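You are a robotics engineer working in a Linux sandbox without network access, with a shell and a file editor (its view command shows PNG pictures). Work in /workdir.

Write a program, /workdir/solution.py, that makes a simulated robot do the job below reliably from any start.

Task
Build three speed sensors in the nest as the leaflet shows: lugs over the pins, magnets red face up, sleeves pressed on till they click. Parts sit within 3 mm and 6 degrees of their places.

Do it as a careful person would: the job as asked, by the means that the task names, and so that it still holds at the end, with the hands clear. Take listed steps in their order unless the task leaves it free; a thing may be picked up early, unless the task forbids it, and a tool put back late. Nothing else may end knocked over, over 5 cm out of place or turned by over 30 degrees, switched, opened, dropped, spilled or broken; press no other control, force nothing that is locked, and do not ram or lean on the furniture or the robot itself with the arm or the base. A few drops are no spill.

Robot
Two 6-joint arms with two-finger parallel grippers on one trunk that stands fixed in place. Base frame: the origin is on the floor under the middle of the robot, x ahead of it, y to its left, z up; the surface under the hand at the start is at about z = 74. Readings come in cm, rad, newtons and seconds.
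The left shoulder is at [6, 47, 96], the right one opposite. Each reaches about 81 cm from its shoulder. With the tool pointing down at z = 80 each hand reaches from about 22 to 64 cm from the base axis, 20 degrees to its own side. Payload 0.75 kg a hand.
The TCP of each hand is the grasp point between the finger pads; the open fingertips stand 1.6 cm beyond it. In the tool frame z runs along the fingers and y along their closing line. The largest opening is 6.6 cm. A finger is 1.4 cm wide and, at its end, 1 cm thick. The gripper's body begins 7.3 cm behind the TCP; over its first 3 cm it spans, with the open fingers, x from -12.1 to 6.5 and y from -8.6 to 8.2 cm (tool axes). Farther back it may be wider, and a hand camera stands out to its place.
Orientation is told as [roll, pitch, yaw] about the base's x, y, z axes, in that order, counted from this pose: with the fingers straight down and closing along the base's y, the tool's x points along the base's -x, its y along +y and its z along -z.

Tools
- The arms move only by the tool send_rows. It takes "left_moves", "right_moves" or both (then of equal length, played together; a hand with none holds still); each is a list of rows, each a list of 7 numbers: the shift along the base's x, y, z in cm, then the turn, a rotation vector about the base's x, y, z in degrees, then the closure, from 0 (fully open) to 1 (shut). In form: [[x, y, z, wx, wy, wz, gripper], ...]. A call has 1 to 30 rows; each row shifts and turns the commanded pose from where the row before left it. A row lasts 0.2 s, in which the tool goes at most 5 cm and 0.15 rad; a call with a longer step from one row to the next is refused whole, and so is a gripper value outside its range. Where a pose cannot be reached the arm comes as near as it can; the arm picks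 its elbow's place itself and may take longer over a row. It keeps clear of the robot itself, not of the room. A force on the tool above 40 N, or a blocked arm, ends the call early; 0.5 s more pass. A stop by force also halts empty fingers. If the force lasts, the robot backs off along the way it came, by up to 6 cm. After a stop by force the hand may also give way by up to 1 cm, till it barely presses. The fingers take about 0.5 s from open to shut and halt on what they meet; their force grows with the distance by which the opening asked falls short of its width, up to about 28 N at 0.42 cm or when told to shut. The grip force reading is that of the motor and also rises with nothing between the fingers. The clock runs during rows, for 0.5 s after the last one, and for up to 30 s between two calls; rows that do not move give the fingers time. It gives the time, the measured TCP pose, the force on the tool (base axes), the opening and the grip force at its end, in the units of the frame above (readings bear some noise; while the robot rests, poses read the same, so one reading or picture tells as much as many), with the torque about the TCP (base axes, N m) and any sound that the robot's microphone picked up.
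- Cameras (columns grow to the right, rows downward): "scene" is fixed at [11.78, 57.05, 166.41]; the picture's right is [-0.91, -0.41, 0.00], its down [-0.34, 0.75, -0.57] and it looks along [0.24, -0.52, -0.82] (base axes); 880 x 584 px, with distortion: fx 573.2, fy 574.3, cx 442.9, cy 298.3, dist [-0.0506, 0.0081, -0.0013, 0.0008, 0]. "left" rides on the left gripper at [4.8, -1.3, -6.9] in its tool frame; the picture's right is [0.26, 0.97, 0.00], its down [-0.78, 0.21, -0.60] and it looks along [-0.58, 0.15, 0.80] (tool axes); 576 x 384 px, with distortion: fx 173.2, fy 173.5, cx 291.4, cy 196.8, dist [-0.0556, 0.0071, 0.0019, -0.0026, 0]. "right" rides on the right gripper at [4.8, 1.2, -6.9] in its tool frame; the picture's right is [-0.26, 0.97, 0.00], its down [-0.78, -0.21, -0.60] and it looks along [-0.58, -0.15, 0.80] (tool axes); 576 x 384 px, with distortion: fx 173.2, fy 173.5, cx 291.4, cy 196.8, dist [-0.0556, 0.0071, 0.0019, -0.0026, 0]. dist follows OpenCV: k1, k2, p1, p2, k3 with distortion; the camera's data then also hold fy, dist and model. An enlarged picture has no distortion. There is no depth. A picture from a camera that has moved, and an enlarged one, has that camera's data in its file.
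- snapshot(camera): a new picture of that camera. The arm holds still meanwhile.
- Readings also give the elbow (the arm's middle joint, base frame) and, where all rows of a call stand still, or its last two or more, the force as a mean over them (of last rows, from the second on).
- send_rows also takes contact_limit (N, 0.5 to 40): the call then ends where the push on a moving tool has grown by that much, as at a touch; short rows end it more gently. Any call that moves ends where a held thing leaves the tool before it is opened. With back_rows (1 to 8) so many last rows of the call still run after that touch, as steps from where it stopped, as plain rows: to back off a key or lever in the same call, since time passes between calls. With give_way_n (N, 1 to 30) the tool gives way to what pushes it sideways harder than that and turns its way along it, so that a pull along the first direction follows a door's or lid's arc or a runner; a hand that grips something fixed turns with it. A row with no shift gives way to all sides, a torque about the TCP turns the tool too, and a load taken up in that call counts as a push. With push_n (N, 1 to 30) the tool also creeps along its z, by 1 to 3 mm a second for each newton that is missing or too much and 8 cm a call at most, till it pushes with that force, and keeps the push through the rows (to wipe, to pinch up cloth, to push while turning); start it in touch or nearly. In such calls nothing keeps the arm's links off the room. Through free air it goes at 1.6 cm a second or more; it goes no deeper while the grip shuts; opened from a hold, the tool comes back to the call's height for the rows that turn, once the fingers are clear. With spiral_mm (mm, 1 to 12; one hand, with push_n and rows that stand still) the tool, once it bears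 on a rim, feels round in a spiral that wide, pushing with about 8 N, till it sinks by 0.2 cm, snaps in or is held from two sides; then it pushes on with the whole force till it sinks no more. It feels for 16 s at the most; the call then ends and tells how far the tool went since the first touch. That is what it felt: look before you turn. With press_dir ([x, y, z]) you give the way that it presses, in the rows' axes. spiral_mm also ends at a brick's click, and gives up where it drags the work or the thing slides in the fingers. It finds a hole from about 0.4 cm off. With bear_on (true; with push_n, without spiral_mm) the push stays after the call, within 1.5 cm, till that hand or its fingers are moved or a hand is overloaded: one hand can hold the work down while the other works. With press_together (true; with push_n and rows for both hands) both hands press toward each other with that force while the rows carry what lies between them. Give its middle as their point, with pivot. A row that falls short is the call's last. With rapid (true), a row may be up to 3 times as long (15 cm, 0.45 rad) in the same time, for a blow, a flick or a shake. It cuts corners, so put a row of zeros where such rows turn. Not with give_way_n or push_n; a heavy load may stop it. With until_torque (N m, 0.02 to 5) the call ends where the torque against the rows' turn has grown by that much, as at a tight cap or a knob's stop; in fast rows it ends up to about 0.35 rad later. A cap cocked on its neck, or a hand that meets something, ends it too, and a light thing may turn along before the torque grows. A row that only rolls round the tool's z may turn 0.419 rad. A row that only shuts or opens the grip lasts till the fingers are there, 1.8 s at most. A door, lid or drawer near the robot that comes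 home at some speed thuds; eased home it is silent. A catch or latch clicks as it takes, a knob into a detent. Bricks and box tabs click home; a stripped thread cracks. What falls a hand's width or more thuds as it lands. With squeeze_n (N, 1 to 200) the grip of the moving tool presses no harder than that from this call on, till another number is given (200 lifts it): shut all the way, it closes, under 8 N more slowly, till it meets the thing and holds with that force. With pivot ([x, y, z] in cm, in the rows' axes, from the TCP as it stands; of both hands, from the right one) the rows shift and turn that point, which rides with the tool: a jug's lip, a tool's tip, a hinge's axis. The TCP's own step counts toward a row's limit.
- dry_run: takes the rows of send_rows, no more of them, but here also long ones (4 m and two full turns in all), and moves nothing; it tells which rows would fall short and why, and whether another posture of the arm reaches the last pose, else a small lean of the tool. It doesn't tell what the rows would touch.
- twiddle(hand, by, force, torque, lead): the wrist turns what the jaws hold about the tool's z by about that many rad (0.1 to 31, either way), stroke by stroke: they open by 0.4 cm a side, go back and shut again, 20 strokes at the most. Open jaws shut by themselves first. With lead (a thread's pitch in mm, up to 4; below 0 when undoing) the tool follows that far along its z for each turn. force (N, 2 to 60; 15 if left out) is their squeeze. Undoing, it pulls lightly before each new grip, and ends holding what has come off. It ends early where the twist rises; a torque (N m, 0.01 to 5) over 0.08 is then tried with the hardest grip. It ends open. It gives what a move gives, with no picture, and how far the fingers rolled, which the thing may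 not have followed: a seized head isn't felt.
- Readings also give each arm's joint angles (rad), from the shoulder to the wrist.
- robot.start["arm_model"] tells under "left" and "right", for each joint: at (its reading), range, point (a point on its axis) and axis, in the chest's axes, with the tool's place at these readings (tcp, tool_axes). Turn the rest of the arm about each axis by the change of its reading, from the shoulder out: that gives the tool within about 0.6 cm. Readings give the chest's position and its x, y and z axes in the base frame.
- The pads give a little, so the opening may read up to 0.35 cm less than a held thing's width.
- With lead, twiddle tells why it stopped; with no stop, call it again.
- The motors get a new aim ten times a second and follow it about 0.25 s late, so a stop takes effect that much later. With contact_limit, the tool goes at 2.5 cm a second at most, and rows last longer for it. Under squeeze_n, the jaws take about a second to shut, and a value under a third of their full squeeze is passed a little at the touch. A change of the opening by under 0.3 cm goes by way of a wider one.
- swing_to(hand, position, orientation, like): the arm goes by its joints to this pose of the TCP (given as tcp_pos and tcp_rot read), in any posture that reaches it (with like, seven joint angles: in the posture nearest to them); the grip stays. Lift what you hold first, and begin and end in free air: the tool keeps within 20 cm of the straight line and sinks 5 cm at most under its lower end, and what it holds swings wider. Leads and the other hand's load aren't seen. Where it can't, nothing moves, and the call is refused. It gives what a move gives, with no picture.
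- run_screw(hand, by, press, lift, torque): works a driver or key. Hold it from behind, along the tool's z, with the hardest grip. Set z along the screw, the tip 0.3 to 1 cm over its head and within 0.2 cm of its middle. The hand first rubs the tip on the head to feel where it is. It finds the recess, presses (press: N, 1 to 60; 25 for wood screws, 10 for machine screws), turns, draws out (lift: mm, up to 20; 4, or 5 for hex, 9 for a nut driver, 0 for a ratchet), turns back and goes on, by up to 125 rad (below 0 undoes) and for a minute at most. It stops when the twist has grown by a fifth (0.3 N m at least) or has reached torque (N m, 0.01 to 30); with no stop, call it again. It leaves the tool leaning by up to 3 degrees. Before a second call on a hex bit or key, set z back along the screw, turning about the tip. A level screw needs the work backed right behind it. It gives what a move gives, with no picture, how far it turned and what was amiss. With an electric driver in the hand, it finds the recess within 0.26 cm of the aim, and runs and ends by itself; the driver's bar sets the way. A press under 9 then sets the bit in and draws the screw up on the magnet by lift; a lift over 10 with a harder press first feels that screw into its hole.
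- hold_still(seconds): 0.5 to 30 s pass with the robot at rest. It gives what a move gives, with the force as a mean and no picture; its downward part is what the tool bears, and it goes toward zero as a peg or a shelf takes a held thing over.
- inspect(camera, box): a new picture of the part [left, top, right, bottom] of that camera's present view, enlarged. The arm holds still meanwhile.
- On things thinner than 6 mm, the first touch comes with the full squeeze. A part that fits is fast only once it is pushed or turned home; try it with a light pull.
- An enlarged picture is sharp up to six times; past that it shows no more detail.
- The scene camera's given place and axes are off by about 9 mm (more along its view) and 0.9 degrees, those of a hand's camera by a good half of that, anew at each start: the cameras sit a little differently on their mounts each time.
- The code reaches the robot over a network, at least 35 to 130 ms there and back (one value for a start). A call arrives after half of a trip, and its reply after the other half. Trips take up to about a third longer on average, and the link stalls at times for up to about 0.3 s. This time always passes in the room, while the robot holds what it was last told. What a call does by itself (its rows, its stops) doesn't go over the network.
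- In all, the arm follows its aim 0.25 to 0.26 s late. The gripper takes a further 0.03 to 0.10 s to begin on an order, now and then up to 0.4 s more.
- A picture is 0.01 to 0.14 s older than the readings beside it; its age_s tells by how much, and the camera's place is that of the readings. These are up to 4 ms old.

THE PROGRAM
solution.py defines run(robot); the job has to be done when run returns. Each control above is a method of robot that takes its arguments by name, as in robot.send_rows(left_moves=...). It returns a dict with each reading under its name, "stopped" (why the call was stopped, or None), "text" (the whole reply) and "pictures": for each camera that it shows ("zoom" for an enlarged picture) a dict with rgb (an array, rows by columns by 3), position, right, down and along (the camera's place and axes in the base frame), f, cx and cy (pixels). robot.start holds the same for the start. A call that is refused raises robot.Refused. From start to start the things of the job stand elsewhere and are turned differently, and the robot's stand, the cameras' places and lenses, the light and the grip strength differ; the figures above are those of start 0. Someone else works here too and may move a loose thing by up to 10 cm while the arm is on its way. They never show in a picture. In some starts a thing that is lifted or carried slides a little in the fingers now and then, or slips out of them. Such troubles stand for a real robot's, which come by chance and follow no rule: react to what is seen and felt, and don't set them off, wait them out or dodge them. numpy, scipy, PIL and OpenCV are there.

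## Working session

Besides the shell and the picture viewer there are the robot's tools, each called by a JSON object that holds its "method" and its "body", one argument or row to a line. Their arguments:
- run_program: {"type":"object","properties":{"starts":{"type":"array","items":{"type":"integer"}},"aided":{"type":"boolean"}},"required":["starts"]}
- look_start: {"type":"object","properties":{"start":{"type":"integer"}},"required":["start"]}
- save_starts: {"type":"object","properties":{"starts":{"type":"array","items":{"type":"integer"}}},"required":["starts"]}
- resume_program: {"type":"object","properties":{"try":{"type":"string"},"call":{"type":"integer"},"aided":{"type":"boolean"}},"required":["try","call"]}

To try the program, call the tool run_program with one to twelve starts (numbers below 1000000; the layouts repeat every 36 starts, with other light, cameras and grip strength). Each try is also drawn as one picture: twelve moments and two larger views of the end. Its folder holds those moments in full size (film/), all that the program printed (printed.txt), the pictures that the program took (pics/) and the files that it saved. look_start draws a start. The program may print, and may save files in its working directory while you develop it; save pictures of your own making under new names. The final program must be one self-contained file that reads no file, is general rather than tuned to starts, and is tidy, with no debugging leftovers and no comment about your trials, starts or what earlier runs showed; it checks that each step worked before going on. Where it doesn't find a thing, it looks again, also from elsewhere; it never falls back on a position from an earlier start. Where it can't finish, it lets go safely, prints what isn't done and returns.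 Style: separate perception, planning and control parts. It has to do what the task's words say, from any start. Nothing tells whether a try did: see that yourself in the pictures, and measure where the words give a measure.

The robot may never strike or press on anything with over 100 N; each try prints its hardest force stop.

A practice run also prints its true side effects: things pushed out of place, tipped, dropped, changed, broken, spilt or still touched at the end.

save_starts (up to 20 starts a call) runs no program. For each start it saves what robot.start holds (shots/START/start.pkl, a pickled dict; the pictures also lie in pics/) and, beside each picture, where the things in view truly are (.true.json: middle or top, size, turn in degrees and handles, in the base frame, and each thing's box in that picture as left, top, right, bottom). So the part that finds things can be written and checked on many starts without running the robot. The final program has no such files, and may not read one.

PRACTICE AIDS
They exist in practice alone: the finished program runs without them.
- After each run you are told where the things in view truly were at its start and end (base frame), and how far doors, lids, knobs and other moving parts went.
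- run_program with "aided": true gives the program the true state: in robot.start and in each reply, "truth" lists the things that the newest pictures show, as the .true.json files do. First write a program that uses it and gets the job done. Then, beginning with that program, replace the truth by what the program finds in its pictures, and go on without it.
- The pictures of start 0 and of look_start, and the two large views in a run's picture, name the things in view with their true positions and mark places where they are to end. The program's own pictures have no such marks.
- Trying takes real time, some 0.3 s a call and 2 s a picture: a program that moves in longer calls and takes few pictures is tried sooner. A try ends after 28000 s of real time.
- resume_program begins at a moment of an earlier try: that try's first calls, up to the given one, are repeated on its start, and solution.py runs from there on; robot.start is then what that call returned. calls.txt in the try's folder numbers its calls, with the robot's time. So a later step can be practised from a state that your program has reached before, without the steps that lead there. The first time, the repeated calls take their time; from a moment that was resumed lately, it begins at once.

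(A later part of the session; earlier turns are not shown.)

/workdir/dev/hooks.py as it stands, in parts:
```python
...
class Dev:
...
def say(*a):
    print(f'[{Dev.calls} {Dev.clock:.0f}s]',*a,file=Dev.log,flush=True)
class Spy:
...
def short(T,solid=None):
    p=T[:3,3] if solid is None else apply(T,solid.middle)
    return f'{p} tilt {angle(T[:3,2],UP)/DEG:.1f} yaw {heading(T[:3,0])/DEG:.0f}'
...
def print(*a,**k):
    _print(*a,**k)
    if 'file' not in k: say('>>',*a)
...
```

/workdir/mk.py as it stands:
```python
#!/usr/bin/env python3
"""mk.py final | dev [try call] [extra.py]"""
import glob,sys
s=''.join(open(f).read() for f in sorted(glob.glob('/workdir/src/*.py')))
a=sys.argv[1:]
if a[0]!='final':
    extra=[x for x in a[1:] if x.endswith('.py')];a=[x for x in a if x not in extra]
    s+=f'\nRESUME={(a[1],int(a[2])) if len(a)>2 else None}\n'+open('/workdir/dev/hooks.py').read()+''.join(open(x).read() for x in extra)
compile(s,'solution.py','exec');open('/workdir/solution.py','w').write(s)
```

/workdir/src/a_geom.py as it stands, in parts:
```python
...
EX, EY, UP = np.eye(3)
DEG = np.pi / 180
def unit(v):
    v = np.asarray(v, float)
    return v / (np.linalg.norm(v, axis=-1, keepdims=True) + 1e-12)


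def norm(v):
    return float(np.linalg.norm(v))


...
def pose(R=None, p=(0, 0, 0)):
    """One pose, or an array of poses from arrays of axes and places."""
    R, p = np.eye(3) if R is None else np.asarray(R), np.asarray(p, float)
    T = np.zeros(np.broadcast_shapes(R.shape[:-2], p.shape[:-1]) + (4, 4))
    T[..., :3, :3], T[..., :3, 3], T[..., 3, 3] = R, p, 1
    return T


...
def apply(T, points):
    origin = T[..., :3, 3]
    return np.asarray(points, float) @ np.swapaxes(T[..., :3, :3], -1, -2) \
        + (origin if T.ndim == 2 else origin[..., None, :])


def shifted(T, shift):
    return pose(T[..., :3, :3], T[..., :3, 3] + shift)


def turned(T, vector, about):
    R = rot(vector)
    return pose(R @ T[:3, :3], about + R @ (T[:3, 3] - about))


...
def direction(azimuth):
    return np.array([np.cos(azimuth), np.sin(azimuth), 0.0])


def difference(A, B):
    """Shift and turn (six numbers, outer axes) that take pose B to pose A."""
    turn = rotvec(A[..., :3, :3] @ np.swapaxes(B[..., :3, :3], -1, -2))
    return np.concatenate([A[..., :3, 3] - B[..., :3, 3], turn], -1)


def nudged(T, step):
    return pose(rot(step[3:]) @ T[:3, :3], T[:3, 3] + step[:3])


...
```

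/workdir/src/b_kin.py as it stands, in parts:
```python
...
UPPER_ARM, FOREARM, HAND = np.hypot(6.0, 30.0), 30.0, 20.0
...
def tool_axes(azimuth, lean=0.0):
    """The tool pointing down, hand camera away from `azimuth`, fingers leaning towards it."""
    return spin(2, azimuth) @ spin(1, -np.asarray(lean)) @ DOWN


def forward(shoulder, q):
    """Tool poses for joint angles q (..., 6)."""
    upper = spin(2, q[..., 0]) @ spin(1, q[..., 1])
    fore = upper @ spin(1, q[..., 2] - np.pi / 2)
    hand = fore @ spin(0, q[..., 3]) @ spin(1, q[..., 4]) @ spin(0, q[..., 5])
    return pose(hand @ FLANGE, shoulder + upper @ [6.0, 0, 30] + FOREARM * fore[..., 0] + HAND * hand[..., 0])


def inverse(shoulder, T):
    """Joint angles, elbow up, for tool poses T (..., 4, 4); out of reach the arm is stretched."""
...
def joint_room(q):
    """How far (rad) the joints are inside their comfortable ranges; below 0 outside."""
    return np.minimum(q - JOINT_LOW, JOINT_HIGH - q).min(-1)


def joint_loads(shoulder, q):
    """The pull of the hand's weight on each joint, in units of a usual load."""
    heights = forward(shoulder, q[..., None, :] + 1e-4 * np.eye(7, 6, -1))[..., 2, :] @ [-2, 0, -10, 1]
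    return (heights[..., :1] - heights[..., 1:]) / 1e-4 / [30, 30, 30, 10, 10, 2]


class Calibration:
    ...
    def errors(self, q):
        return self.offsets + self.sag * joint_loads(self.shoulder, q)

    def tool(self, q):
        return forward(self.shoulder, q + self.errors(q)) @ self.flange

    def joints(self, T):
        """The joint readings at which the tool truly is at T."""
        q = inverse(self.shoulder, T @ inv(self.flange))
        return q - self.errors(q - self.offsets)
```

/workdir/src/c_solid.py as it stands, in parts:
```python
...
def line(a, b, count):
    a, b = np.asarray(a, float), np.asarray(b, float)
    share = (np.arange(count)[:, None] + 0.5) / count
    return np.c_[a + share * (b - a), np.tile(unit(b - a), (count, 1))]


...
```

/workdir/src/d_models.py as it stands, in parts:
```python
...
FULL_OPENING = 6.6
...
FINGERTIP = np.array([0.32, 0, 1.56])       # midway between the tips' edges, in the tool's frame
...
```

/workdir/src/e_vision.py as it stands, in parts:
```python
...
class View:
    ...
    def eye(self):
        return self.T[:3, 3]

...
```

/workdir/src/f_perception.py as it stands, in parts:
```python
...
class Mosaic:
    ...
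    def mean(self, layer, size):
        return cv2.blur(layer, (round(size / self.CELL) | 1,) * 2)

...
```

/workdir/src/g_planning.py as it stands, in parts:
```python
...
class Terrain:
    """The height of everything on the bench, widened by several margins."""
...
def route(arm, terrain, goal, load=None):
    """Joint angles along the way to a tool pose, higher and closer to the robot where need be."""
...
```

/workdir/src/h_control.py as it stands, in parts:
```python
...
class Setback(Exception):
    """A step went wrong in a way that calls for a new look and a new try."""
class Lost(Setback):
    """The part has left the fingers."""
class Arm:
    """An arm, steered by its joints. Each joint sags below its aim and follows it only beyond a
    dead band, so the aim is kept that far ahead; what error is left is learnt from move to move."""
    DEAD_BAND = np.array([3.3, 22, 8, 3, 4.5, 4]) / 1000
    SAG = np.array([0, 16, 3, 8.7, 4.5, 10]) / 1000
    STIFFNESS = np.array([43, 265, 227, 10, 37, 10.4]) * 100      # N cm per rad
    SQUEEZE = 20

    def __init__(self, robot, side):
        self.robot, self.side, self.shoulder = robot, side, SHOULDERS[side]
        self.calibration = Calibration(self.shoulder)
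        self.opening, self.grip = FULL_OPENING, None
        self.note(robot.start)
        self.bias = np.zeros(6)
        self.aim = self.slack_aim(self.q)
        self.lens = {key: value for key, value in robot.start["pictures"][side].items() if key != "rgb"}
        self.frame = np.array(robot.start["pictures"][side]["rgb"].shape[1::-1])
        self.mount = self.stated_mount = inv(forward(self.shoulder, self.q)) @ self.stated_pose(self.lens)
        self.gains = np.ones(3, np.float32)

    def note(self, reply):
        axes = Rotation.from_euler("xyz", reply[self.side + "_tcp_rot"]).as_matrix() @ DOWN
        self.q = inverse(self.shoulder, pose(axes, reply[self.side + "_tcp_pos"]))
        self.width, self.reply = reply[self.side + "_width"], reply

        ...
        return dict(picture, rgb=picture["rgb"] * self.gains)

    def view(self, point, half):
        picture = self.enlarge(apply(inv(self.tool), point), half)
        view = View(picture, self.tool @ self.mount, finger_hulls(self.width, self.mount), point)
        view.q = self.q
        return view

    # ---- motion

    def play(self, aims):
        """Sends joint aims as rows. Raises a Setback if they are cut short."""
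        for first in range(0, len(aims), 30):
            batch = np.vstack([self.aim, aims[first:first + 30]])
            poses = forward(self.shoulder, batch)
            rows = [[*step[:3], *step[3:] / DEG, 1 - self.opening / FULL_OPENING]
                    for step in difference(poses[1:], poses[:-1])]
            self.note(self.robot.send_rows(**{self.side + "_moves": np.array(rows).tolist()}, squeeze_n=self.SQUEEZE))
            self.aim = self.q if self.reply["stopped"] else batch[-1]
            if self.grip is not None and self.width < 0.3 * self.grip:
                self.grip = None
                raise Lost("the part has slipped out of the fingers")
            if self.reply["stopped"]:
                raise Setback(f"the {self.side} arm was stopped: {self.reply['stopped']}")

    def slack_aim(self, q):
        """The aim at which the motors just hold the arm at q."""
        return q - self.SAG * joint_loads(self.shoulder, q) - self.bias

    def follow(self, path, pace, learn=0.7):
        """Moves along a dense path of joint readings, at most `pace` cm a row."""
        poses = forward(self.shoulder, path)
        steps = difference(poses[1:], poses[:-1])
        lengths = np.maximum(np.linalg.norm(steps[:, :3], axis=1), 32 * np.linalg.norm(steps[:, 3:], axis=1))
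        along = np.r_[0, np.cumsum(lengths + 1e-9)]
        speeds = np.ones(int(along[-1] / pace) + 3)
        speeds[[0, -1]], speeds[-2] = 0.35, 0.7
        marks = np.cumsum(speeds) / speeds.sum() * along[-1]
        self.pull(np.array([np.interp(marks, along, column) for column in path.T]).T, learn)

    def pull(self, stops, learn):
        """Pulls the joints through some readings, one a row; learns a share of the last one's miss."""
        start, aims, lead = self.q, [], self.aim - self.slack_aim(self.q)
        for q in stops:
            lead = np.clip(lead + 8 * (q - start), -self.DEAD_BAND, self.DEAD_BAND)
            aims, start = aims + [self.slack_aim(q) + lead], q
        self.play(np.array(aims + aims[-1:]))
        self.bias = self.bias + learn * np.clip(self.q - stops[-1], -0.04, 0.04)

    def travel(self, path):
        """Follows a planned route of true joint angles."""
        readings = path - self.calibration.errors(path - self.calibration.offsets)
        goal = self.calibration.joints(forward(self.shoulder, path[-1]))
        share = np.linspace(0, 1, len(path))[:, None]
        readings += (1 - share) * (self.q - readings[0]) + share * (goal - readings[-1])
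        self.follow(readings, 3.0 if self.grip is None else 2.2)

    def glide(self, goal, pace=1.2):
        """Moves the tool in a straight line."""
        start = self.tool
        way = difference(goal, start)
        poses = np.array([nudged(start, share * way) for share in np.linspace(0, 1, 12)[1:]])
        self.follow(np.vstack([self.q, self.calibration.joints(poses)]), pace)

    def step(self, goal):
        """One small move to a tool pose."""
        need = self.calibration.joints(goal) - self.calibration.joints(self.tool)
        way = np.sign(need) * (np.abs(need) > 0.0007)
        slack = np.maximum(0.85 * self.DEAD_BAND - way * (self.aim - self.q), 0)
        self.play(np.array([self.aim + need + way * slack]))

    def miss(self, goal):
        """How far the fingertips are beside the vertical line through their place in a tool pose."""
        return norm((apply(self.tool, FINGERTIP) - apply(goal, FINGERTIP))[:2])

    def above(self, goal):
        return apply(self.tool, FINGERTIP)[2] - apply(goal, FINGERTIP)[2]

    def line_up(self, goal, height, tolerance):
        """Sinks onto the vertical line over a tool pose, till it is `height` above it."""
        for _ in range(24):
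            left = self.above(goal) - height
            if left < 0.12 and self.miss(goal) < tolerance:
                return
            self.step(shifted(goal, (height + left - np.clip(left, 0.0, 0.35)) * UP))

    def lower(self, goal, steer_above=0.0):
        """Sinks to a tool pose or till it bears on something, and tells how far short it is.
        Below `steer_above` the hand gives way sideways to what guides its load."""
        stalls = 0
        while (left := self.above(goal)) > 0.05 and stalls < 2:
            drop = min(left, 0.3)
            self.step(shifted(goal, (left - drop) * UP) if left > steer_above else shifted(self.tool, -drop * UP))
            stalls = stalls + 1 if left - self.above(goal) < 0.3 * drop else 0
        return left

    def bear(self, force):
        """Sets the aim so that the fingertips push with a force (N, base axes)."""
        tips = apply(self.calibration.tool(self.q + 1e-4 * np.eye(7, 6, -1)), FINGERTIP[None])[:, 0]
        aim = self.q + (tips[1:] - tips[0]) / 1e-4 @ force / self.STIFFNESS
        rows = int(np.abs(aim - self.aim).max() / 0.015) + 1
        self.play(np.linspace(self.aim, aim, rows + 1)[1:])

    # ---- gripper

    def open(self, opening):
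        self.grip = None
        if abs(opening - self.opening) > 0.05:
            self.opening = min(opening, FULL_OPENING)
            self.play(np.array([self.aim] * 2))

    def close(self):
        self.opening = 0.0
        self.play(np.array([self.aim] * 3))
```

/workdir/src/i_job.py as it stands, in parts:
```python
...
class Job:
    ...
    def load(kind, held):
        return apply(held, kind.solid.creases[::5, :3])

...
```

```bash
cd /workdir; export OMP_NUM_THREADS=1; cut -d']' -f2- runs/015_start0/log.txt | head -60; python3 - <<'EOF'
import pickle,numpy as np
np.set_printoptions(precision=2,suppress=True,linewidth=170)
out=pickle.load(open('/workdir/runs/015_start0/x.pkl','rb'))
for tag,ks in(('B',range(5)),('D',range(1,4)),('A',range(8))):
    for k in ks:
        E=np.array([o[3] for o in out if o[0]==tag and o[2]==k]);print(tag,k,'mean',E.mean(0),'sd',E.std(0),'max lateral',np.hypot(E[:,0],E[:,1]).max().round(2))
EOF
```

```text
 posture [ 0.88  0.27  1.97 -0.56  0.58  1.09]
  arrive [ 0.6   2.41 -3.93  0.27  0.36 -0.04]
  glide [-0.01 -1.47 -1.01 -0.35  0.39 -0.28]
  swoop [ 0.19 -1.19 -0.39 -0.2  -0.03  0.13]
  swoop [-0.31 -0.65 -0.19  0.05 -0.11  0.04]
  swoop [ 1.19  1.09  0.51  0.05 -0.11 -0.02]
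  swoop [-0.88  1.15  0.49 -0.05  0.21  0.02]
  swoop [-0.67 -1.14 -0.2   0.11 -0.01 -0.02]
  down [-0.18 -0.61 -0.2   0.2  -0.07 -0.08]
  down [-0.34 -0.2   0.2   0.15 -0.04  0.01]
  down [-0.49  0.22  0.1   0.15 -0.04  0.07]
  steer [-0.18  1.29 -2.5   0.11 -0.01  0.15]
  steer [ 0.05  1.55 -2.3   0.2  -0.07  0.44]
  steer [-0.07  0.53 -1.7   0.11 -0.01  0.38]
  steer [ 0.42  0.62 -2.2   0.11 -0.01  0.44]
  steer [-0.17  0.09 -1.99  0.05 -0.11  0.5 ]
  steer [-0.62 -0.2  -2.6   0.11 -0.01  0.27]
  steer [-0.26 -0.11 -2.3   0.11 -0.01  0.38]
  steer [ 0.1  -0.46 -2.4   0.11 -0.01  0.27]
 posture [ 0.86  0.77  1.01  0.11  1.31 -1.19]
  arrive [-0.4  -0.75 -0.2  -0.28 -0.18 -0.36]
  glide [ 1.12 -1.36  0.71 -0.33 -0.28 -0.37]
  swoop [-0.07  1.09 -1.4   0.14  0.19  0.33]
  swoop [-0.16 -1.17  0.3  -0.16 -0.18 -0.01]
  swoop [ 0.35  0.63 -0.3  -0.13 -0.25 -0.25]
  swoop [ 0.31  0.83 -0.6   0.1  -0.05  0.07]
  swoop [-1.1  -0.82  0.4  -0.01  0.    0.07]
  down [-0.56 -0.18  1.6  -0.06 -0.1   0.17]
  down [-0.03 -0.23  1.5  -0.01  0.    0.19]
  down [ 0.04  0.07  1.9   0.05 -0.15  0.17]
  steer [ 0.29  0.81  0.1  -0.01  0.   -0.1 ]
  steer [ 0.92  0.66  0.   -0.01  0.   -0.1 ]
  steer [ 0.09  0.77 -0.4   0.04 -0.02  0.01]
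  steer [ 0.16  0.83 -0.5   0.04 -0.02  0.01]
  steer [-0.27  0.74 -0.1   0.04 -0.02  0.07]
  steer [-0.72  0.66 -0.3   0.07  0.03  0.08]
  steer [-1.08  0.69 -1.6   0.06  0.29  0.1 ]
  steer [ 0.38 -0.12  0.    0.04  0.11  0.2 ]
 posture [ 0.74  0.51  1.49  0.09  0.95 -0.43]
  arrive [ 2.07 -0.63  1.   -0.21 -0.25 -0.13]
  glide [-0.27  1.09 -2.1   0.22  0.21 -0.02]
  swoop [-0.82  0.49 -0.2   0.11  0.17 -0.21]
  swoop [ 0.45  0.15 -1.1   0.14 -0.06  0.18]
  swoop [ 0.15 -0.1  -0.1  -0.25  0.04 -0.06]
  swoop [0.14 0.55 0.8  0.05 0.03 0.23]
  swoop [ 0.65 -1.18  1.1  -0.1  -0.21 -0.28]
  down [ 0.58 -1.26  0.7  -0.1  -0.21 -0.39]
  down [-0.35 -1.03  0.8   0.   -0.17 -0.37]
  down [-0.49 -0.89  1.    0.   -0.17 -0.37]
  steer [-0.12  0.6  -1.1  -0.01 -0.3   0.42]
  steer [-0.29  0.59 -0.8  -0.05 -0.19  0.31]
  steer [ 0.56  0.38 -0.3  -0.07 -0.45  0.28]
  steer [ 0.28 -0.33  0.2  -0.07 -0.45  0.28]
  steer [-0.28 -0.34 -0.5  -0.07 -0.45  0.28]
  steer [ 0.29 -0.47 -0.1  -0.07 -0.45  0.22]
  steer [ 0.33 -0.41 -0.7  -0.11 -0.34  0.22]
  steer [ 0.27 -0.66 -0.9  -0.22 -0.38  0.2 ]
 posture [ 0.83  0.3   1.84 -0.14  1.07  2.12]
  arrive [-1.42 -0.31  1.8   0.22  0.21 -0.14]
  glide [ 1.33  0.98 -3.3   0.33  0.17 -0.14]
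B 0 mean [ 0.34 -0.04 -0.32 -0.01  0.05  0.  ] sd [0.6  0.74 1.01 0.14 0.22 0.18] max lateral 1.61
B 1 mean [ 0.07 -0.32  0.03  0.01 -0.05 -0.03] sd [0.53 0.58 0.54 0.11 0.14 0.14] max lateral 1.21
B 2 mean [-0.04  0.19 -0.35 -0.02  0.03 -0.  ] sd [0.82 0.65 1.1  0.14 0.19 0.12] max lateral 2.32
B 3 mean [ 0.38  0.31  0.18  0.02 -0.06  0.02] sd [0.91 0.65 1.42 0.16 0.21 0.1 ] max lateral 2.82
B 4 mean [-0.3  -0.29  0.06 -0.06 -0.08 -0.01] sd [1.02 0.64 0.99 0.16 0.22 0.12] max lateral 2.71
D 1 mean [-0.15 -0.04  0.65 -0.05 -0.1   0.01] sd [0.79 0.67 1.05 0.17 0.2  0.16] max lateral 1.96
D 2 mean [-0.22  0.08  0.68 -0.04 -0.11  0.02] sd [0.57 0.64 0.83 0.16 0.16 0.17] max lateral 1.38
D 3 mean [-0.26  0.27  0.53 -0.04 -0.1   0.05] sd [0.7  0.62 0.76 0.17 0.12 0.16] max lateral 1.87
A 0 mean [ 0.07  0.13 -0.22 -0.   -0.03  0.08] sd [0.5  0.68 1.56 0.11 0.24 0.16] max lateral 1.3
A 1 mean [ 0.06  0.27 -0.07  0.01 -0.01  0.06] sd [0.57 0.7  1.95 0.13 0.29 0.21] max lateral 1.55
A 2 mean [-0.01  0.26 -0.09  0.02 -0.05  0.07] sd [0.41 0.65 1.9  0.13 0.32 0.2 ] max lateral 1.47
A 3 mean [-0.    0.28 -0.03  0.   -0.07  0.1 ] sd [0.33 0.69 2.5  0.12 0.34 0.21] max lateral 1.24
A 4 mean [-0.04  0.3  -0.26 -0.   -0.04  0.13] sd [0.56 0.6  2.52 0.12 0.32 0.25] max lateral 1.55
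A 5 mean [ 0.    0.27 -0.3   0.   -0.05  0.13] sd [0.56 0.52 2.57 0.14 0.31 0.21] max lateral 1.36
A 6 mean [-0.04  0.16 -0.31 -0.02 -0.03  0.14] sd [0.38 0.54 2.47 0.13 0.32 0.22] max lateral 1.28
A 7 mean [ 0.11  0.01  0.01 -0.02 -0.1   0.11] sd [0.35 0.42 2.42 0.14 0.33 0.21] max lateral 0.93
```

```bash
cd /workdir; export OMP_NUM_THREADS=1; cat > dev/x3.py <<'EOF'

def run(robot):
    Dev.log=open('log.txt','w');r=Spy(robot);arm=Arm(r,'right');out=[];rng=np.random.default_rng(1);ter=Terrain([])
    other=Arm(r,'left');other.travel(route(other,ter,pose(tool_axes(0.),[31,47,102])))
    def err(goal):
        rad=unit((goal[:3,3]-arm.shoulder)*[1,1,0]);B=np.array([rad,np.cross(UP,rad),UP]).T
        return np.r_[(apply(arm.tool,FINGERTIP)-apply(goal,FINGERTIP))@B*10,difference(arm.tool,goal)[3:]@B/DEG]
    def sink(drop,miss,gain):
        wrist=(arm.tool[:3,3]-HAND*arm.tool[:3,2]-arm.shoulder)*[1,1,0];R=norm(wrist);out_=unit(wrist);side=np.cross(UP,out_)
        a,t=-miss@out_,-miss@side;lead=(arm.aim-arm.slack_aim(arm.q))[0]*R
        kick=abs(t)>.03
        C=forward(arm.shoulder,arm.aim);sh=-drop*UP+gain*a*out_
        rows=[shifted(C,sh*.7+side*(kick*(np.sign(t)*arm.DEAD_BAND[0]*R+1.6*t)-lead)),shifted(C,sh+side*(kick*t-lead))]
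        q=arm.q;arm.play(inverse(arm.shoulder,np.array(rows)))
        if kick: arm.bias[0]+=.4*(arm.q[0]-q[0]-t/R)
    n=0
    while n<14:
        p=np.array([rng.uniform(38,46),rng.uniform(-12,8),87]) if n%3 else np.array([rng.uniform(25,52),rng.uniform(-40,-15),87])
        goal=pose(tool_axes(rng.uniform(-3.1,3.1) if n%2 else rng.uniform(0,1.5),rng.uniform(-10,30)*DEG),p);q=inverse(arm.shoulder,goal)
        if joint_room(q)<0.05 or joint_room(inverse(arm.shoulder,shifted(goal,7*UP)))<0: continue
        n+=1;say('posture',q)
        arm.travel(route(arm,ter,shifted(goal,6*UP)))
        for tag,drop,gain in(('A',.3,.6),('B',.45,.45)):
            arm.glide(shifted(goal,(9*drop)*UP));say(' glide',err(shifted(goal,9*drop*UP)))
            for k in range(11):
                z=arm.tool[2,3];miss=(apply(arm.tool,FINGERTIP)-apply(goal,FINGERTIP))*[1,1,0]
                sink(drop,miss*(k<9),gain);e=err(goal);e[2]=(z-arm.tool[2,3])*10;say(' ',tag,e,arm.reply['right_wrist_force'][2]);out.append((tag,n,k,e))
            arm.glide(shifted(goal,6*UP))
    pickle.dump(out,open('x.pkl','wb'));pickle.dump((Dev.views,Dev.fits,Dev.steps),open('log.pkl','wb'))
EOF
./mk.py dev dev/x3.py; cat > dev/k13.py <<'EOF'
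import pickle,numpy as np,sys
np.set_printoptions(precision=2,suppress=True,linewidth=170)
out=pickle.load(open(f'/workdir/runs/{sys.argv[1]}/x.pkl','rb'))
for tag in sorted({o[0] for o in out}):
    for k in sorted({o[2] for o in out if o[0]==tag}):
        E=np.array([o[3] for o in out if o[0]==tag and o[2]==k]);print(tag,k,'mean',E.mean(0)[:3],'sd',E.std(0),'max lateral',np.hypot(E[:,0],E[:,1]).max().round(2),'min drop',E[:,2].min().round(1))
EOF
```

```text
(no output)
```

{"method": "run_program", "body": {
  "starts": [0]
}}

```text
start 0: the program ran to its end; ended at 483 s after 379 calls; force stops 0; side effects: none; picture: runs/016_start0/film.png
truly, at the start (base frame, cm): sensor head middle [56.1, 39.6, 77.2], turned 117.0 degrees; seal ring middle [57.5, -6.5, 74.4], turned -167.0 degrees; ring magnet middle [47.3, 41.6, 74.4], turned -155.0 degrees; copper coil middle [27.1, -39.4, 74.8], turned 85.0 degrees; sensor head middle [55.7, 15.2, 77.2], turned 30.0 degrees; seal ring middle [30.2, -13.0, 74.4], turned -173.0 degrees; ring magnet middle [48.5, -5.2, 74.4], turned 179.0 degrees; copper coil middle [52.8, 7.5, 74.8], turned -8.0 degrees; sensor head middle [27.9, 39.0, 77.2], turned 88.0 degrees; seal ring middle [29.7, -1.5, 74.4], turned 157.0 degrees; ring magnet middle [32.6, 27.5, 75.2], turned 139.0 degrees; copper coil middle [55.1, -1.3, 74.8], turned -89.0 degrees; sensor sleeve middle [26.8, -22.1, 75.8], turned 98.0 degrees; sensor sleeve middle [37.8, -12.9, 75.8], turned -88.0 degrees; sensor sleeve middle [50.0, -9.7, 75.8], turned -36.0 degrees; coil kit board middle [39.5, -25.5, 74.6], turned -90.0 degrees
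truly, at the end (base frame, cm): sensor head middle [56.1, 39.6, 77.2], turned 117.0 degrees; seal ring middle [57.5, -6.5, 74.4], turned -167.0 degrees; ring magnet middle [47.3, 41.6, 74.4], turned -155.0 degrees; copper coil middle [27.1, -39.4, 74.8], turned 85.0 degrees; sensor head middle [55.7, 15.2, 77.2], turned 30.0 degrees; seal ring middle [30.2, -13.0, 74.4], turned -173.0 degrees; ring magnet middle [48.5, -5.2, 74.4], turned 179.0 degrees; copper coil middle [52.8, 7.5, 74.8], turned -8.0 degrees; sensor head middle [27.9, 39.0, 77.2], turned 88.0 degrees; seal ring middle [29.7, -1.5, 74.4], turned 157.0 degrees; ring magnet middle [32.6, 27.5, 75.2], turned 139.0 degrees; copper coil middle [55.1, -1.3, 74.8], turned -89.0 degrees; sensor sleeve middle [26.8, -22.1, 75.8], turned 98.0 degrees; sensor sleeve middle [37.8, -12.9, 75.8], turned -88.0 degrees; sensor sleeve middle [50.0, -9.7, 75.8], turned -36.0 degrees; coil kit board middle [39.5, -25.5, 74.6], turned -90.0 degrees
```

```bash
cd /workdir; python3 dev/k13.py 016_start0; cut -d']' -f2- runs/016_start0/log.txt | head -50
```

```text
A 0 mean [ 0.36 -0.13  2.97] sd [0.53 0.42 0.65 0.21 0.3  0.21] max lateral 1.54 min drop 2.1
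A 1 mean [ 0.09 -0.16  3.21] sd [0.51 0.38 0.66 0.17 0.24 0.19] max lateral 0.9 min drop 2.3
A 2 mean [-0.17 -0.01  2.99] sd [0.61 0.41 0.85 0.19 0.27 0.2 ] max lateral 1.58 min drop 1.3
A 3 mean [-0.33  0.11  3.04] sd [0.55 0.32 0.94 0.21 0.34 0.17] max lateral 1.2 min drop 0.7
A 4 mean [-0.19 -0.04  3.11] sd [0.48 0.26 0.92 0.21 0.27 0.17] max lateral 0.92 min drop 2.0
A 5 mean [0.13 0.18 2.83] sd [0.43 0.34 0.63 0.21 0.3  0.16] max lateral 1.11 min drop 1.8
A 6 mean [0.05 0.   2.73] sd [0.47 0.4  0.52 0.22 0.27 0.2 ] max lateral 1.05 min drop 1.7
A 7 mean [-0.    0.18  3.06] sd [0.57 0.25 1.13 0.21 0.3  0.17] max lateral 1.47 min drop 1.7
A 8 mean [-0.21  0.1   3.5 ] sd [0.62 0.27 0.92 0.22 0.31 0.16] max lateral 1.53 min drop 2.4
A 9 mean [-0.06  0.06  2.61] sd [0.46 0.27 0.96 0.22 0.3  0.18] max lateral 0.96 min drop 0.9
A 10 mean [-0.01  0.15  3.  ] sd [0.61 0.23 0.54 0.23 0.28 0.19] max lateral 1.08 min drop 2.1
B 0 mean [ 0.21 -0.05  4.49] sd [0.46 0.63 1.25 0.16 0.21 0.22] max lateral 1.35 min drop 2.5
B 1 mean [ 0.19 -0.1   4.39] sd [0.41 0.35 1.1  0.18 0.2  0.25] max lateral 0.94 min drop 2.1
B 2 mean [ 0.24 -0.04  4.29] sd [0.4  0.27 0.72 0.17 0.24 0.24] max lateral 1.05 min drop 2.7
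B 3 mean [ 0.13 -0.01  4.33] sd [0.36 0.26 1.03 0.18 0.28 0.24] max lateral 0.88 min drop 2.5
B 4 mean [0.01 0.07 4.4 ] sd [0.49 0.3  0.79 0.17 0.23 0.26] max lateral 1.1 min drop 2.4
B 5 mean [0.1  0.08 4.36] sd [0.39 0.27 0.88 0.17 0.29 0.26] max lateral 0.95 min drop 1.7
B 6 mean [-0.02 -0.02  4.51] sd [0.46 0.29 0.69 0.18 0.32 0.26] max lateral 1.04 min drop 3.2
B 7 mean [ 0.11 -0.04  4.29] sd [0.32 0.29 0.81 0.19 0.38 0.25] max lateral 0.86 min drop 2.3
B 8 mean [ 0.01 -0.02  4.36] sd [0.48 0.32 0.7  0.17 0.36 0.26] max lateral 1.23 min drop 3.4
B 9 mean [-0.07  0.04  4.46] sd [0.39 0.3  0.62 0.18 0.39 0.26] max lateral 0.88 min drop 3.0
B 10 mean [0.03 0.05 4.34] sd [0.41 0.26 1.1  0.19 0.48 0.28] max lateral 0.99 min drop 1.0
 posture [ 0.88  0.27  1.97 -0.56  0.58  1.09]
  glide [ 1.11 -0.81 -0.61  0.08  0.14 -0.07]
   A [ 0.75 -1.22  2.2  -0.01  0.19 -0.35] 6.1
   A [-0.43 -0.53  3.5   0.05  0.29 -0.35] 5.5
   A [-0.22 -0.75  2.5   0.05  0.29 -0.47] 5.5
   A [-0.12 -0.09  3.2   0.08  0.14 -0.3 ] 5.6
   A [-0.55 -0.4   2.5  -0.01  0.19 -0.24] 6.0
   A [-0.14 -0.12  3.8  -0.01  0.19 -0.35] 5.4
   A [ 0.32 -1.    3.4  -0.15  0.14 -0.58] 4.9
   A [ 0.56  0.7   2.6  -0.18  0.09 -0.52] 6.0
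   A [-0.64  0.73  2.6  -0.18  0.09 -0.52] 5.3
   A [-0.22  0.74  2.6  -0.18  0.09 -0.52] 3.7
   A [-0.8   0.73  3.6  -0.15  0.14 -0.58] 5.3
  glide [ 0.21  0.55 -3.31 -0.05  0.21  0.14]
   B [0.61 0.29 3.6  0.01 0.31 0.02] 5.6
   B [ 0.19  0.13  3.7   0.01  0.31 -0.04] 5.3
   B [ 0.08  0.12  4.6  -0.05  0.21  0.02] 5.7
   B [-0.39 -0.05  4.9  -0.08  0.36 -0.03] 5.3
   B [-0.52  0.1   4.1   0.01  0.31 -0.15] 5.4
   B [-0.37  0.07  3.7  -0.14  0.26 -0.15] 4.7
   B [-1.03 -0.15  5.4  -0.08  0.36 -0.2 ] 5.2
   B [ 0.02  0.38  4.8  -0.08  0.36 -0.15] 4.4
   B [ 1.12  0.5   3.7  -0.05  0.21  0.02] 5.8
   B [ 0.19  0.37  5.1  -0.14  0.26 -0.15] 5.3
   B [ 0.2   0.4   4.6  -0.05  0.21 -0.09] 5.7
 posture [ 0.86  0.77  1.01  0.11  1.31 -1.19]
  glide [ 0.24  0.16  0.4  -0.08 -0.28  0.27]
   A [ 0.59  0.19  3.   -0.08 -0.28  0.15] 3.6
   A [ 0.8   0.1   3.9  -0.08 -0.28  0.15] 5.1
   A [-0.73  0.18  4.7  -0.13 -0.13  0.05] 3.6
   A [-0.05  0.19  0.7  -0.08 -0.28  0.04] 4.6
   A [ 0.54  0.12  2.2  -0.12 -0.38  0.03] 5.2
   A [ 0.13  1.    4.    0.08 -0.35 -0.08] 3.9
   A [-0.63  0.32  2.5   0.15 -0.2   0.06] 4.6
   A [-0.62 -0.18  3.1   0.15 -0.2   0.06] 4.3
   A [-0.82  0.14  4.7   0.25  0.14 -0.02] 3.2
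   A [ 0.54 -0.03  0.9   0.15 -0.2   0.  ] 4.6
   A [ 0.82 -0.06  3.4   0.15 -0.2   0.  ] 4.1
  glide [ 1.78  0.24  1.2  -0.16 -0.18 -0.13]
   B [-0.46 -0.95  7.7  -0.22  0.23  0.03] 5.5
   B [ 0.11 -0.94  3.8  -0.21 -0.03  0.  ] 5.0
   B [-0.09 -0.2   2.8  -0.21 -0.03  0.  ] 4.4
   B [ 0.48 -0.42  3.9  -0.26 -0.13 -0.13] 5.1
   B [ 0.31  0.6   5.4  -0.26 -0.13 -0.13] 5.0
   B [-0.31  0.24  4.7  -0.24 -0.08  0.05] 5.5
   B [ 0.19  0.26  3.2  -0.24 -0.08  0.05] 5.1
   B [-0.09  0.29  4.7  -0.24 -0.08 -0.  ] 5.3
   B [-0.26  0.03  5.7  -0.24 -0.08 -0.12] 5.0
   B [ 0.05  0.27  3.   -0.24 -0.08 -0.06] 6.2
   B [-0.98  0.11  5.7  -0.21 -0.03 -0.06] 4.8
```

```bash
cd /workdir; export OMP_NUM_THREADS=1; python3 - <<'EOF'
s=open('src/h_control.py').read()
a=s.index('    # ---- motion')
s=s[:a]+'''    # ---- motion

    def play(self, aims):
        """Sends joint aims as rows. Raises a Setback if they are cut short."""
        for first in range(0, len(aims), 30):
            batch = np.vstack([self.aim, aims[first:first + 30]])
            poses = forward(self.shoulder, batch)
            rows = [[*step[:3], *step[3:] / DEG, 1 - self.opening / FULL_OPENING]
                    for step in difference(poses[1:], poses[:-1])]
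            self.note(self.robot.send_rows(**{self.side + "_moves": np.array(rows).tolist()}, squeeze_n=self.SQUEEZE))
            stopped = self.reply["stopped"] or ("out of reach" in self.reply["text"] and "out of reach")
            self.aim = self.slack_aim(self.q) if stopped else batch[-1]
            self.clicked |= "click" in self.reply["text"]
            if self.grip is not None and self.width < 0.2 * self.grip:
                self.grip = None
                raise Lost("it has slipped out of the fingers")
            if stopped:
                raise Setback(f"the {self.side} arm was stopped: {stopped}")

    def slack_aim(self, q):
        """The aim at which the motors just hold the arm at q."""
        return q - self.SAG * joint_loads(self.shoulder, q) - self.bias

    def follow(self, path, pace):
        """Moves through free air along a dense path of joint readings, at most `pace` cm a row."""
        poses = forward(self.shoulder, path)
        steps = difference(poses[1:], poses[:-1])
        lengths = np.maximum(np.linalg.norm(steps[:, :3], axis=1), 36 * np.linalg.norm(steps[:, 3:], axis=1))
        along = np.r_[0, np.cumsum(lengths + 1e-9)]
        speeds = np.ones(int(along[-1] / pace) + 3)
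        speeds[[0, -1]], speeds[-2] = 0.35, 0.7
        start, aims, lead = self.q, [], self.aim - self.slack_aim(self.q)
        for mark in np.cumsum(speeds) / speeds.sum() * along[-1]:
            q = np.array([np.interp(mark, along, column) for column in path.T])
            lead = np.clip(lead + 8 * (q - start), -self.DEAD_BAND, self.DEAD_BAND)
            aims, start = aims + [self.slack_aim(q) + lead], q
        self.play(self.eased(aims + aims[-1:]))
        self.bias = self.bias + 0.6 * np.clip(self.q - path[-1], -0.04, 0.04)

    def eased(self, aims):
        """Aims, with more of them put in wherever a row would be too long."""
        rows = [self.aim]
        for aim in aims:
            step = difference(*forward(self.shoulder, np.array([aim, rows[-1]])))
            rows += list(np.linspace(rows[-1], aim, int(max(norm(step[:3]) / 4.2, norm(step[3:]) / 0.125)) + 2)[1:])
        return np.array(rows[1:])

    def travel(self, path):
        """Follows a planned route of true joint angles."""
        readings = path - self.calibration.errors(path - self.calibration.offsets)
        goal = self.calibration.joints(forward(self.shoulder, path[-1]))
        share = np.linspace(0, 1, len(path))[:, None]
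        readings += (1 - share) * (self.q - readings[0]) + share * (goal - readings[-1])
        self.follow(readings, 3.0 if self.grip is None else 2.2)

    def glide(self, goal, pace=1.2):
        """Moves the tool in a straight line."""
        start = self.tool
        way = difference(goal, start)
        poses = np.array([nudged(start, share * way) for share in np.linspace(0, 1, 12)[1:]])
        self.follow(np.vstack([self.q, self.calibration.joints(poses)]), pace)

    def offset(self, goal):
        """The fingertips' place, counted from where they are in a tool pose."""
        return apply(self.tool, FINGERTIP) - apply(goal, FINGERTIP)

    def sink(self, drop, miss):
        """One step down that also takes out some of a sideways miss. The joints that sinking keeps
        in motion follow closely; the waist is given a short kick instead, and then left slack."""
        tool, command, waist = self.tool, forward(self.shoulder, self.aim), self.q[0]
        outward, side = direction(waist), direction(waist + np.pi / 2)
        reach = (tool[:3, 3] - HAND * tool[:3, 2] - self.shoulder) @ outward
        goal = shifted(tool, -drop * UP - 0.45 * (miss @ outward) * outward)
        way = difference(*forward(self.shoulder, self.calibration.joints(np.array([goal, tool]))))
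        need = -miss @ side if abs(miss @ side) > 0.03 else 0.0
        slack = (self.slack_aim(self.q) - self.aim)[0] * reach
        kick = np.sign(need) * self.DEAD_BAND[0] * reach + 1.6 * need
        self.play(inverse(self.shoulder, np.array([shifted(nudged(command, 0.7 * way), (slack + kick) * side),
                                                   shifted(nudged(command, way), (slack + need) * side)])))
        if need:
            self.bias[0] += 0.4 * (self.q[0] - waist - need / reach)

    def lower(self, goal, steer):
        """Sinks to a tool pose, or till the hand bears on something; tells how far short it is.
        Unless it is to steer, the hand gives way sideways to what guides its load."""
        behind = 0.0
        while (offset := self.offset(goal))[2] > 0.1 and behind < 0.6:
            drop = max(offset[2] / np.ceil(offset[2] / self.STEP), min(behind, self.STEP))
            self.sink(drop, np.clip(offset, -0.3, 0.3) * [steer, steer, 0])
            behind = max(behind + drop - (offset - self.offset(goal))[2], 0)
        return offset[2]

    def line_up(self, goal, tolerance):
        """Comes down to a tool pose from straight above, anew if it ends beside it."""
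        for _ in range(4):
            self.glide(shifted(goal, 4 * self.STEP * UP))
            if self.lower(goal, steer=True) > 0.3 or norm(self.offset(goal)[:2]) < tolerance:
                return

    def bear(self, force, twist=0.0):
        """Lets the fingertips push down with a force (N), and work to and fro about the vertical."""
        heights = apply(self.calibration.tool(self.q + 1e-4 * np.eye(7, 6, -1)), FINGERTIP[None])[:, 0, 2]
        push = -force * (heights[1:] - heights[0]) / 1e-4 / self.STIFFNESS
        aim = self.slack_aim(self.q) + push + np.clip(push, -self.DEAD_BAND, self.DEAD_BAND)
        aims = list(np.linspace(self.aim, aim, int(np.abs(aim - self.aim).max() / 0.015) + 2)[1:])
        if twist:
            tool = self.tool
            turns = np.array([turned(tool, a * twist * UP, apply(tool, FINGERTIP)) for a in (1, 0, -1, 0) * 2])
            aims += list(aim + self.calibration.joints(turns) - self.calibration.joints(tool))
        self.play(self.eased(aims))

    # ---- gripper

    def open(self, opening):
        self.grip = None
        if abs(opening - self.opening) > 0.05:
            self.opening = min(opening, FULL_OPENING)
            self.play(np.array([self.aim] * 2))

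    def close(self):
        self.opening = 0.0
        self.play(np.array([self.slack_aim(self.q)] * 3))
'''
s=s.replace("    SQUEEZE = 20\n","    SQUEEZE, STEP = 20, 0.45\n").replace("self.opening, self.grip = FULL_OPENING, None","self.opening, self.grip, self.clicked = FULL_OPENING, None, False")
open('src/h_control.py','w').write(s)
EOF
python3 - <<'EOF'
import json,glob,numpy as np
P=[];O={}
for f in glob.glob('/workdir/shots/*/pics/*scene*.true.json'):
    d=json.load(open(f));d=d if isinstance(d,list) else d.get('things',d)
    for t in d:
        p=t.get('middle') or t.get('top')
        if p is not None: O.setdefault(t['name'],[]).append(p)
for k,v in O.items(): v=np.array(v);print(k,len(v),v.min(0),v.max(0))
EOF
cat dev/p3.py dev/p2.py | head -30
```

```text
from vis0 import *
V,_=load2('011_start14');W=[v for v in V if v.tag=='finger']
print([v.read[v.hand+'_width'] for v in W],W[0].f,W[0].c)
def up(v,k=1.5):
    im=cv2.resize((255*(v.rgb/255.)**.5).astype(np.uint8),None,fx=k,fy=k,interpolation=cv2.INTER_CUBIC)
    for x in range(0,576,50): im[:6,int(x*k)]=(255,0,0)
    for y in range(0,384,50): im[int(y*k),:6]=(255,0,0)
    return im
sheet([up(W[i]) for i in (0,3,5,8)],2)
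from vis0 import *
ims=[]
for s,nm in ((4,'head'),(18,'head'),(14,'head'),(19,'sleeve'),(4,'coil')):
    V,_=load2(f'011_start{s}');W=[v for v in V if isinstance(v.tag,dict) and nm in v.tag['name'] and (v.tag['tilt']>5 or nm=='coil')][:5]
    ims+=[cv2.resize(v.rgb[20:-20,110:-110],None,fx=1,fy=1) for v in W]
sheet(ims,5)
```

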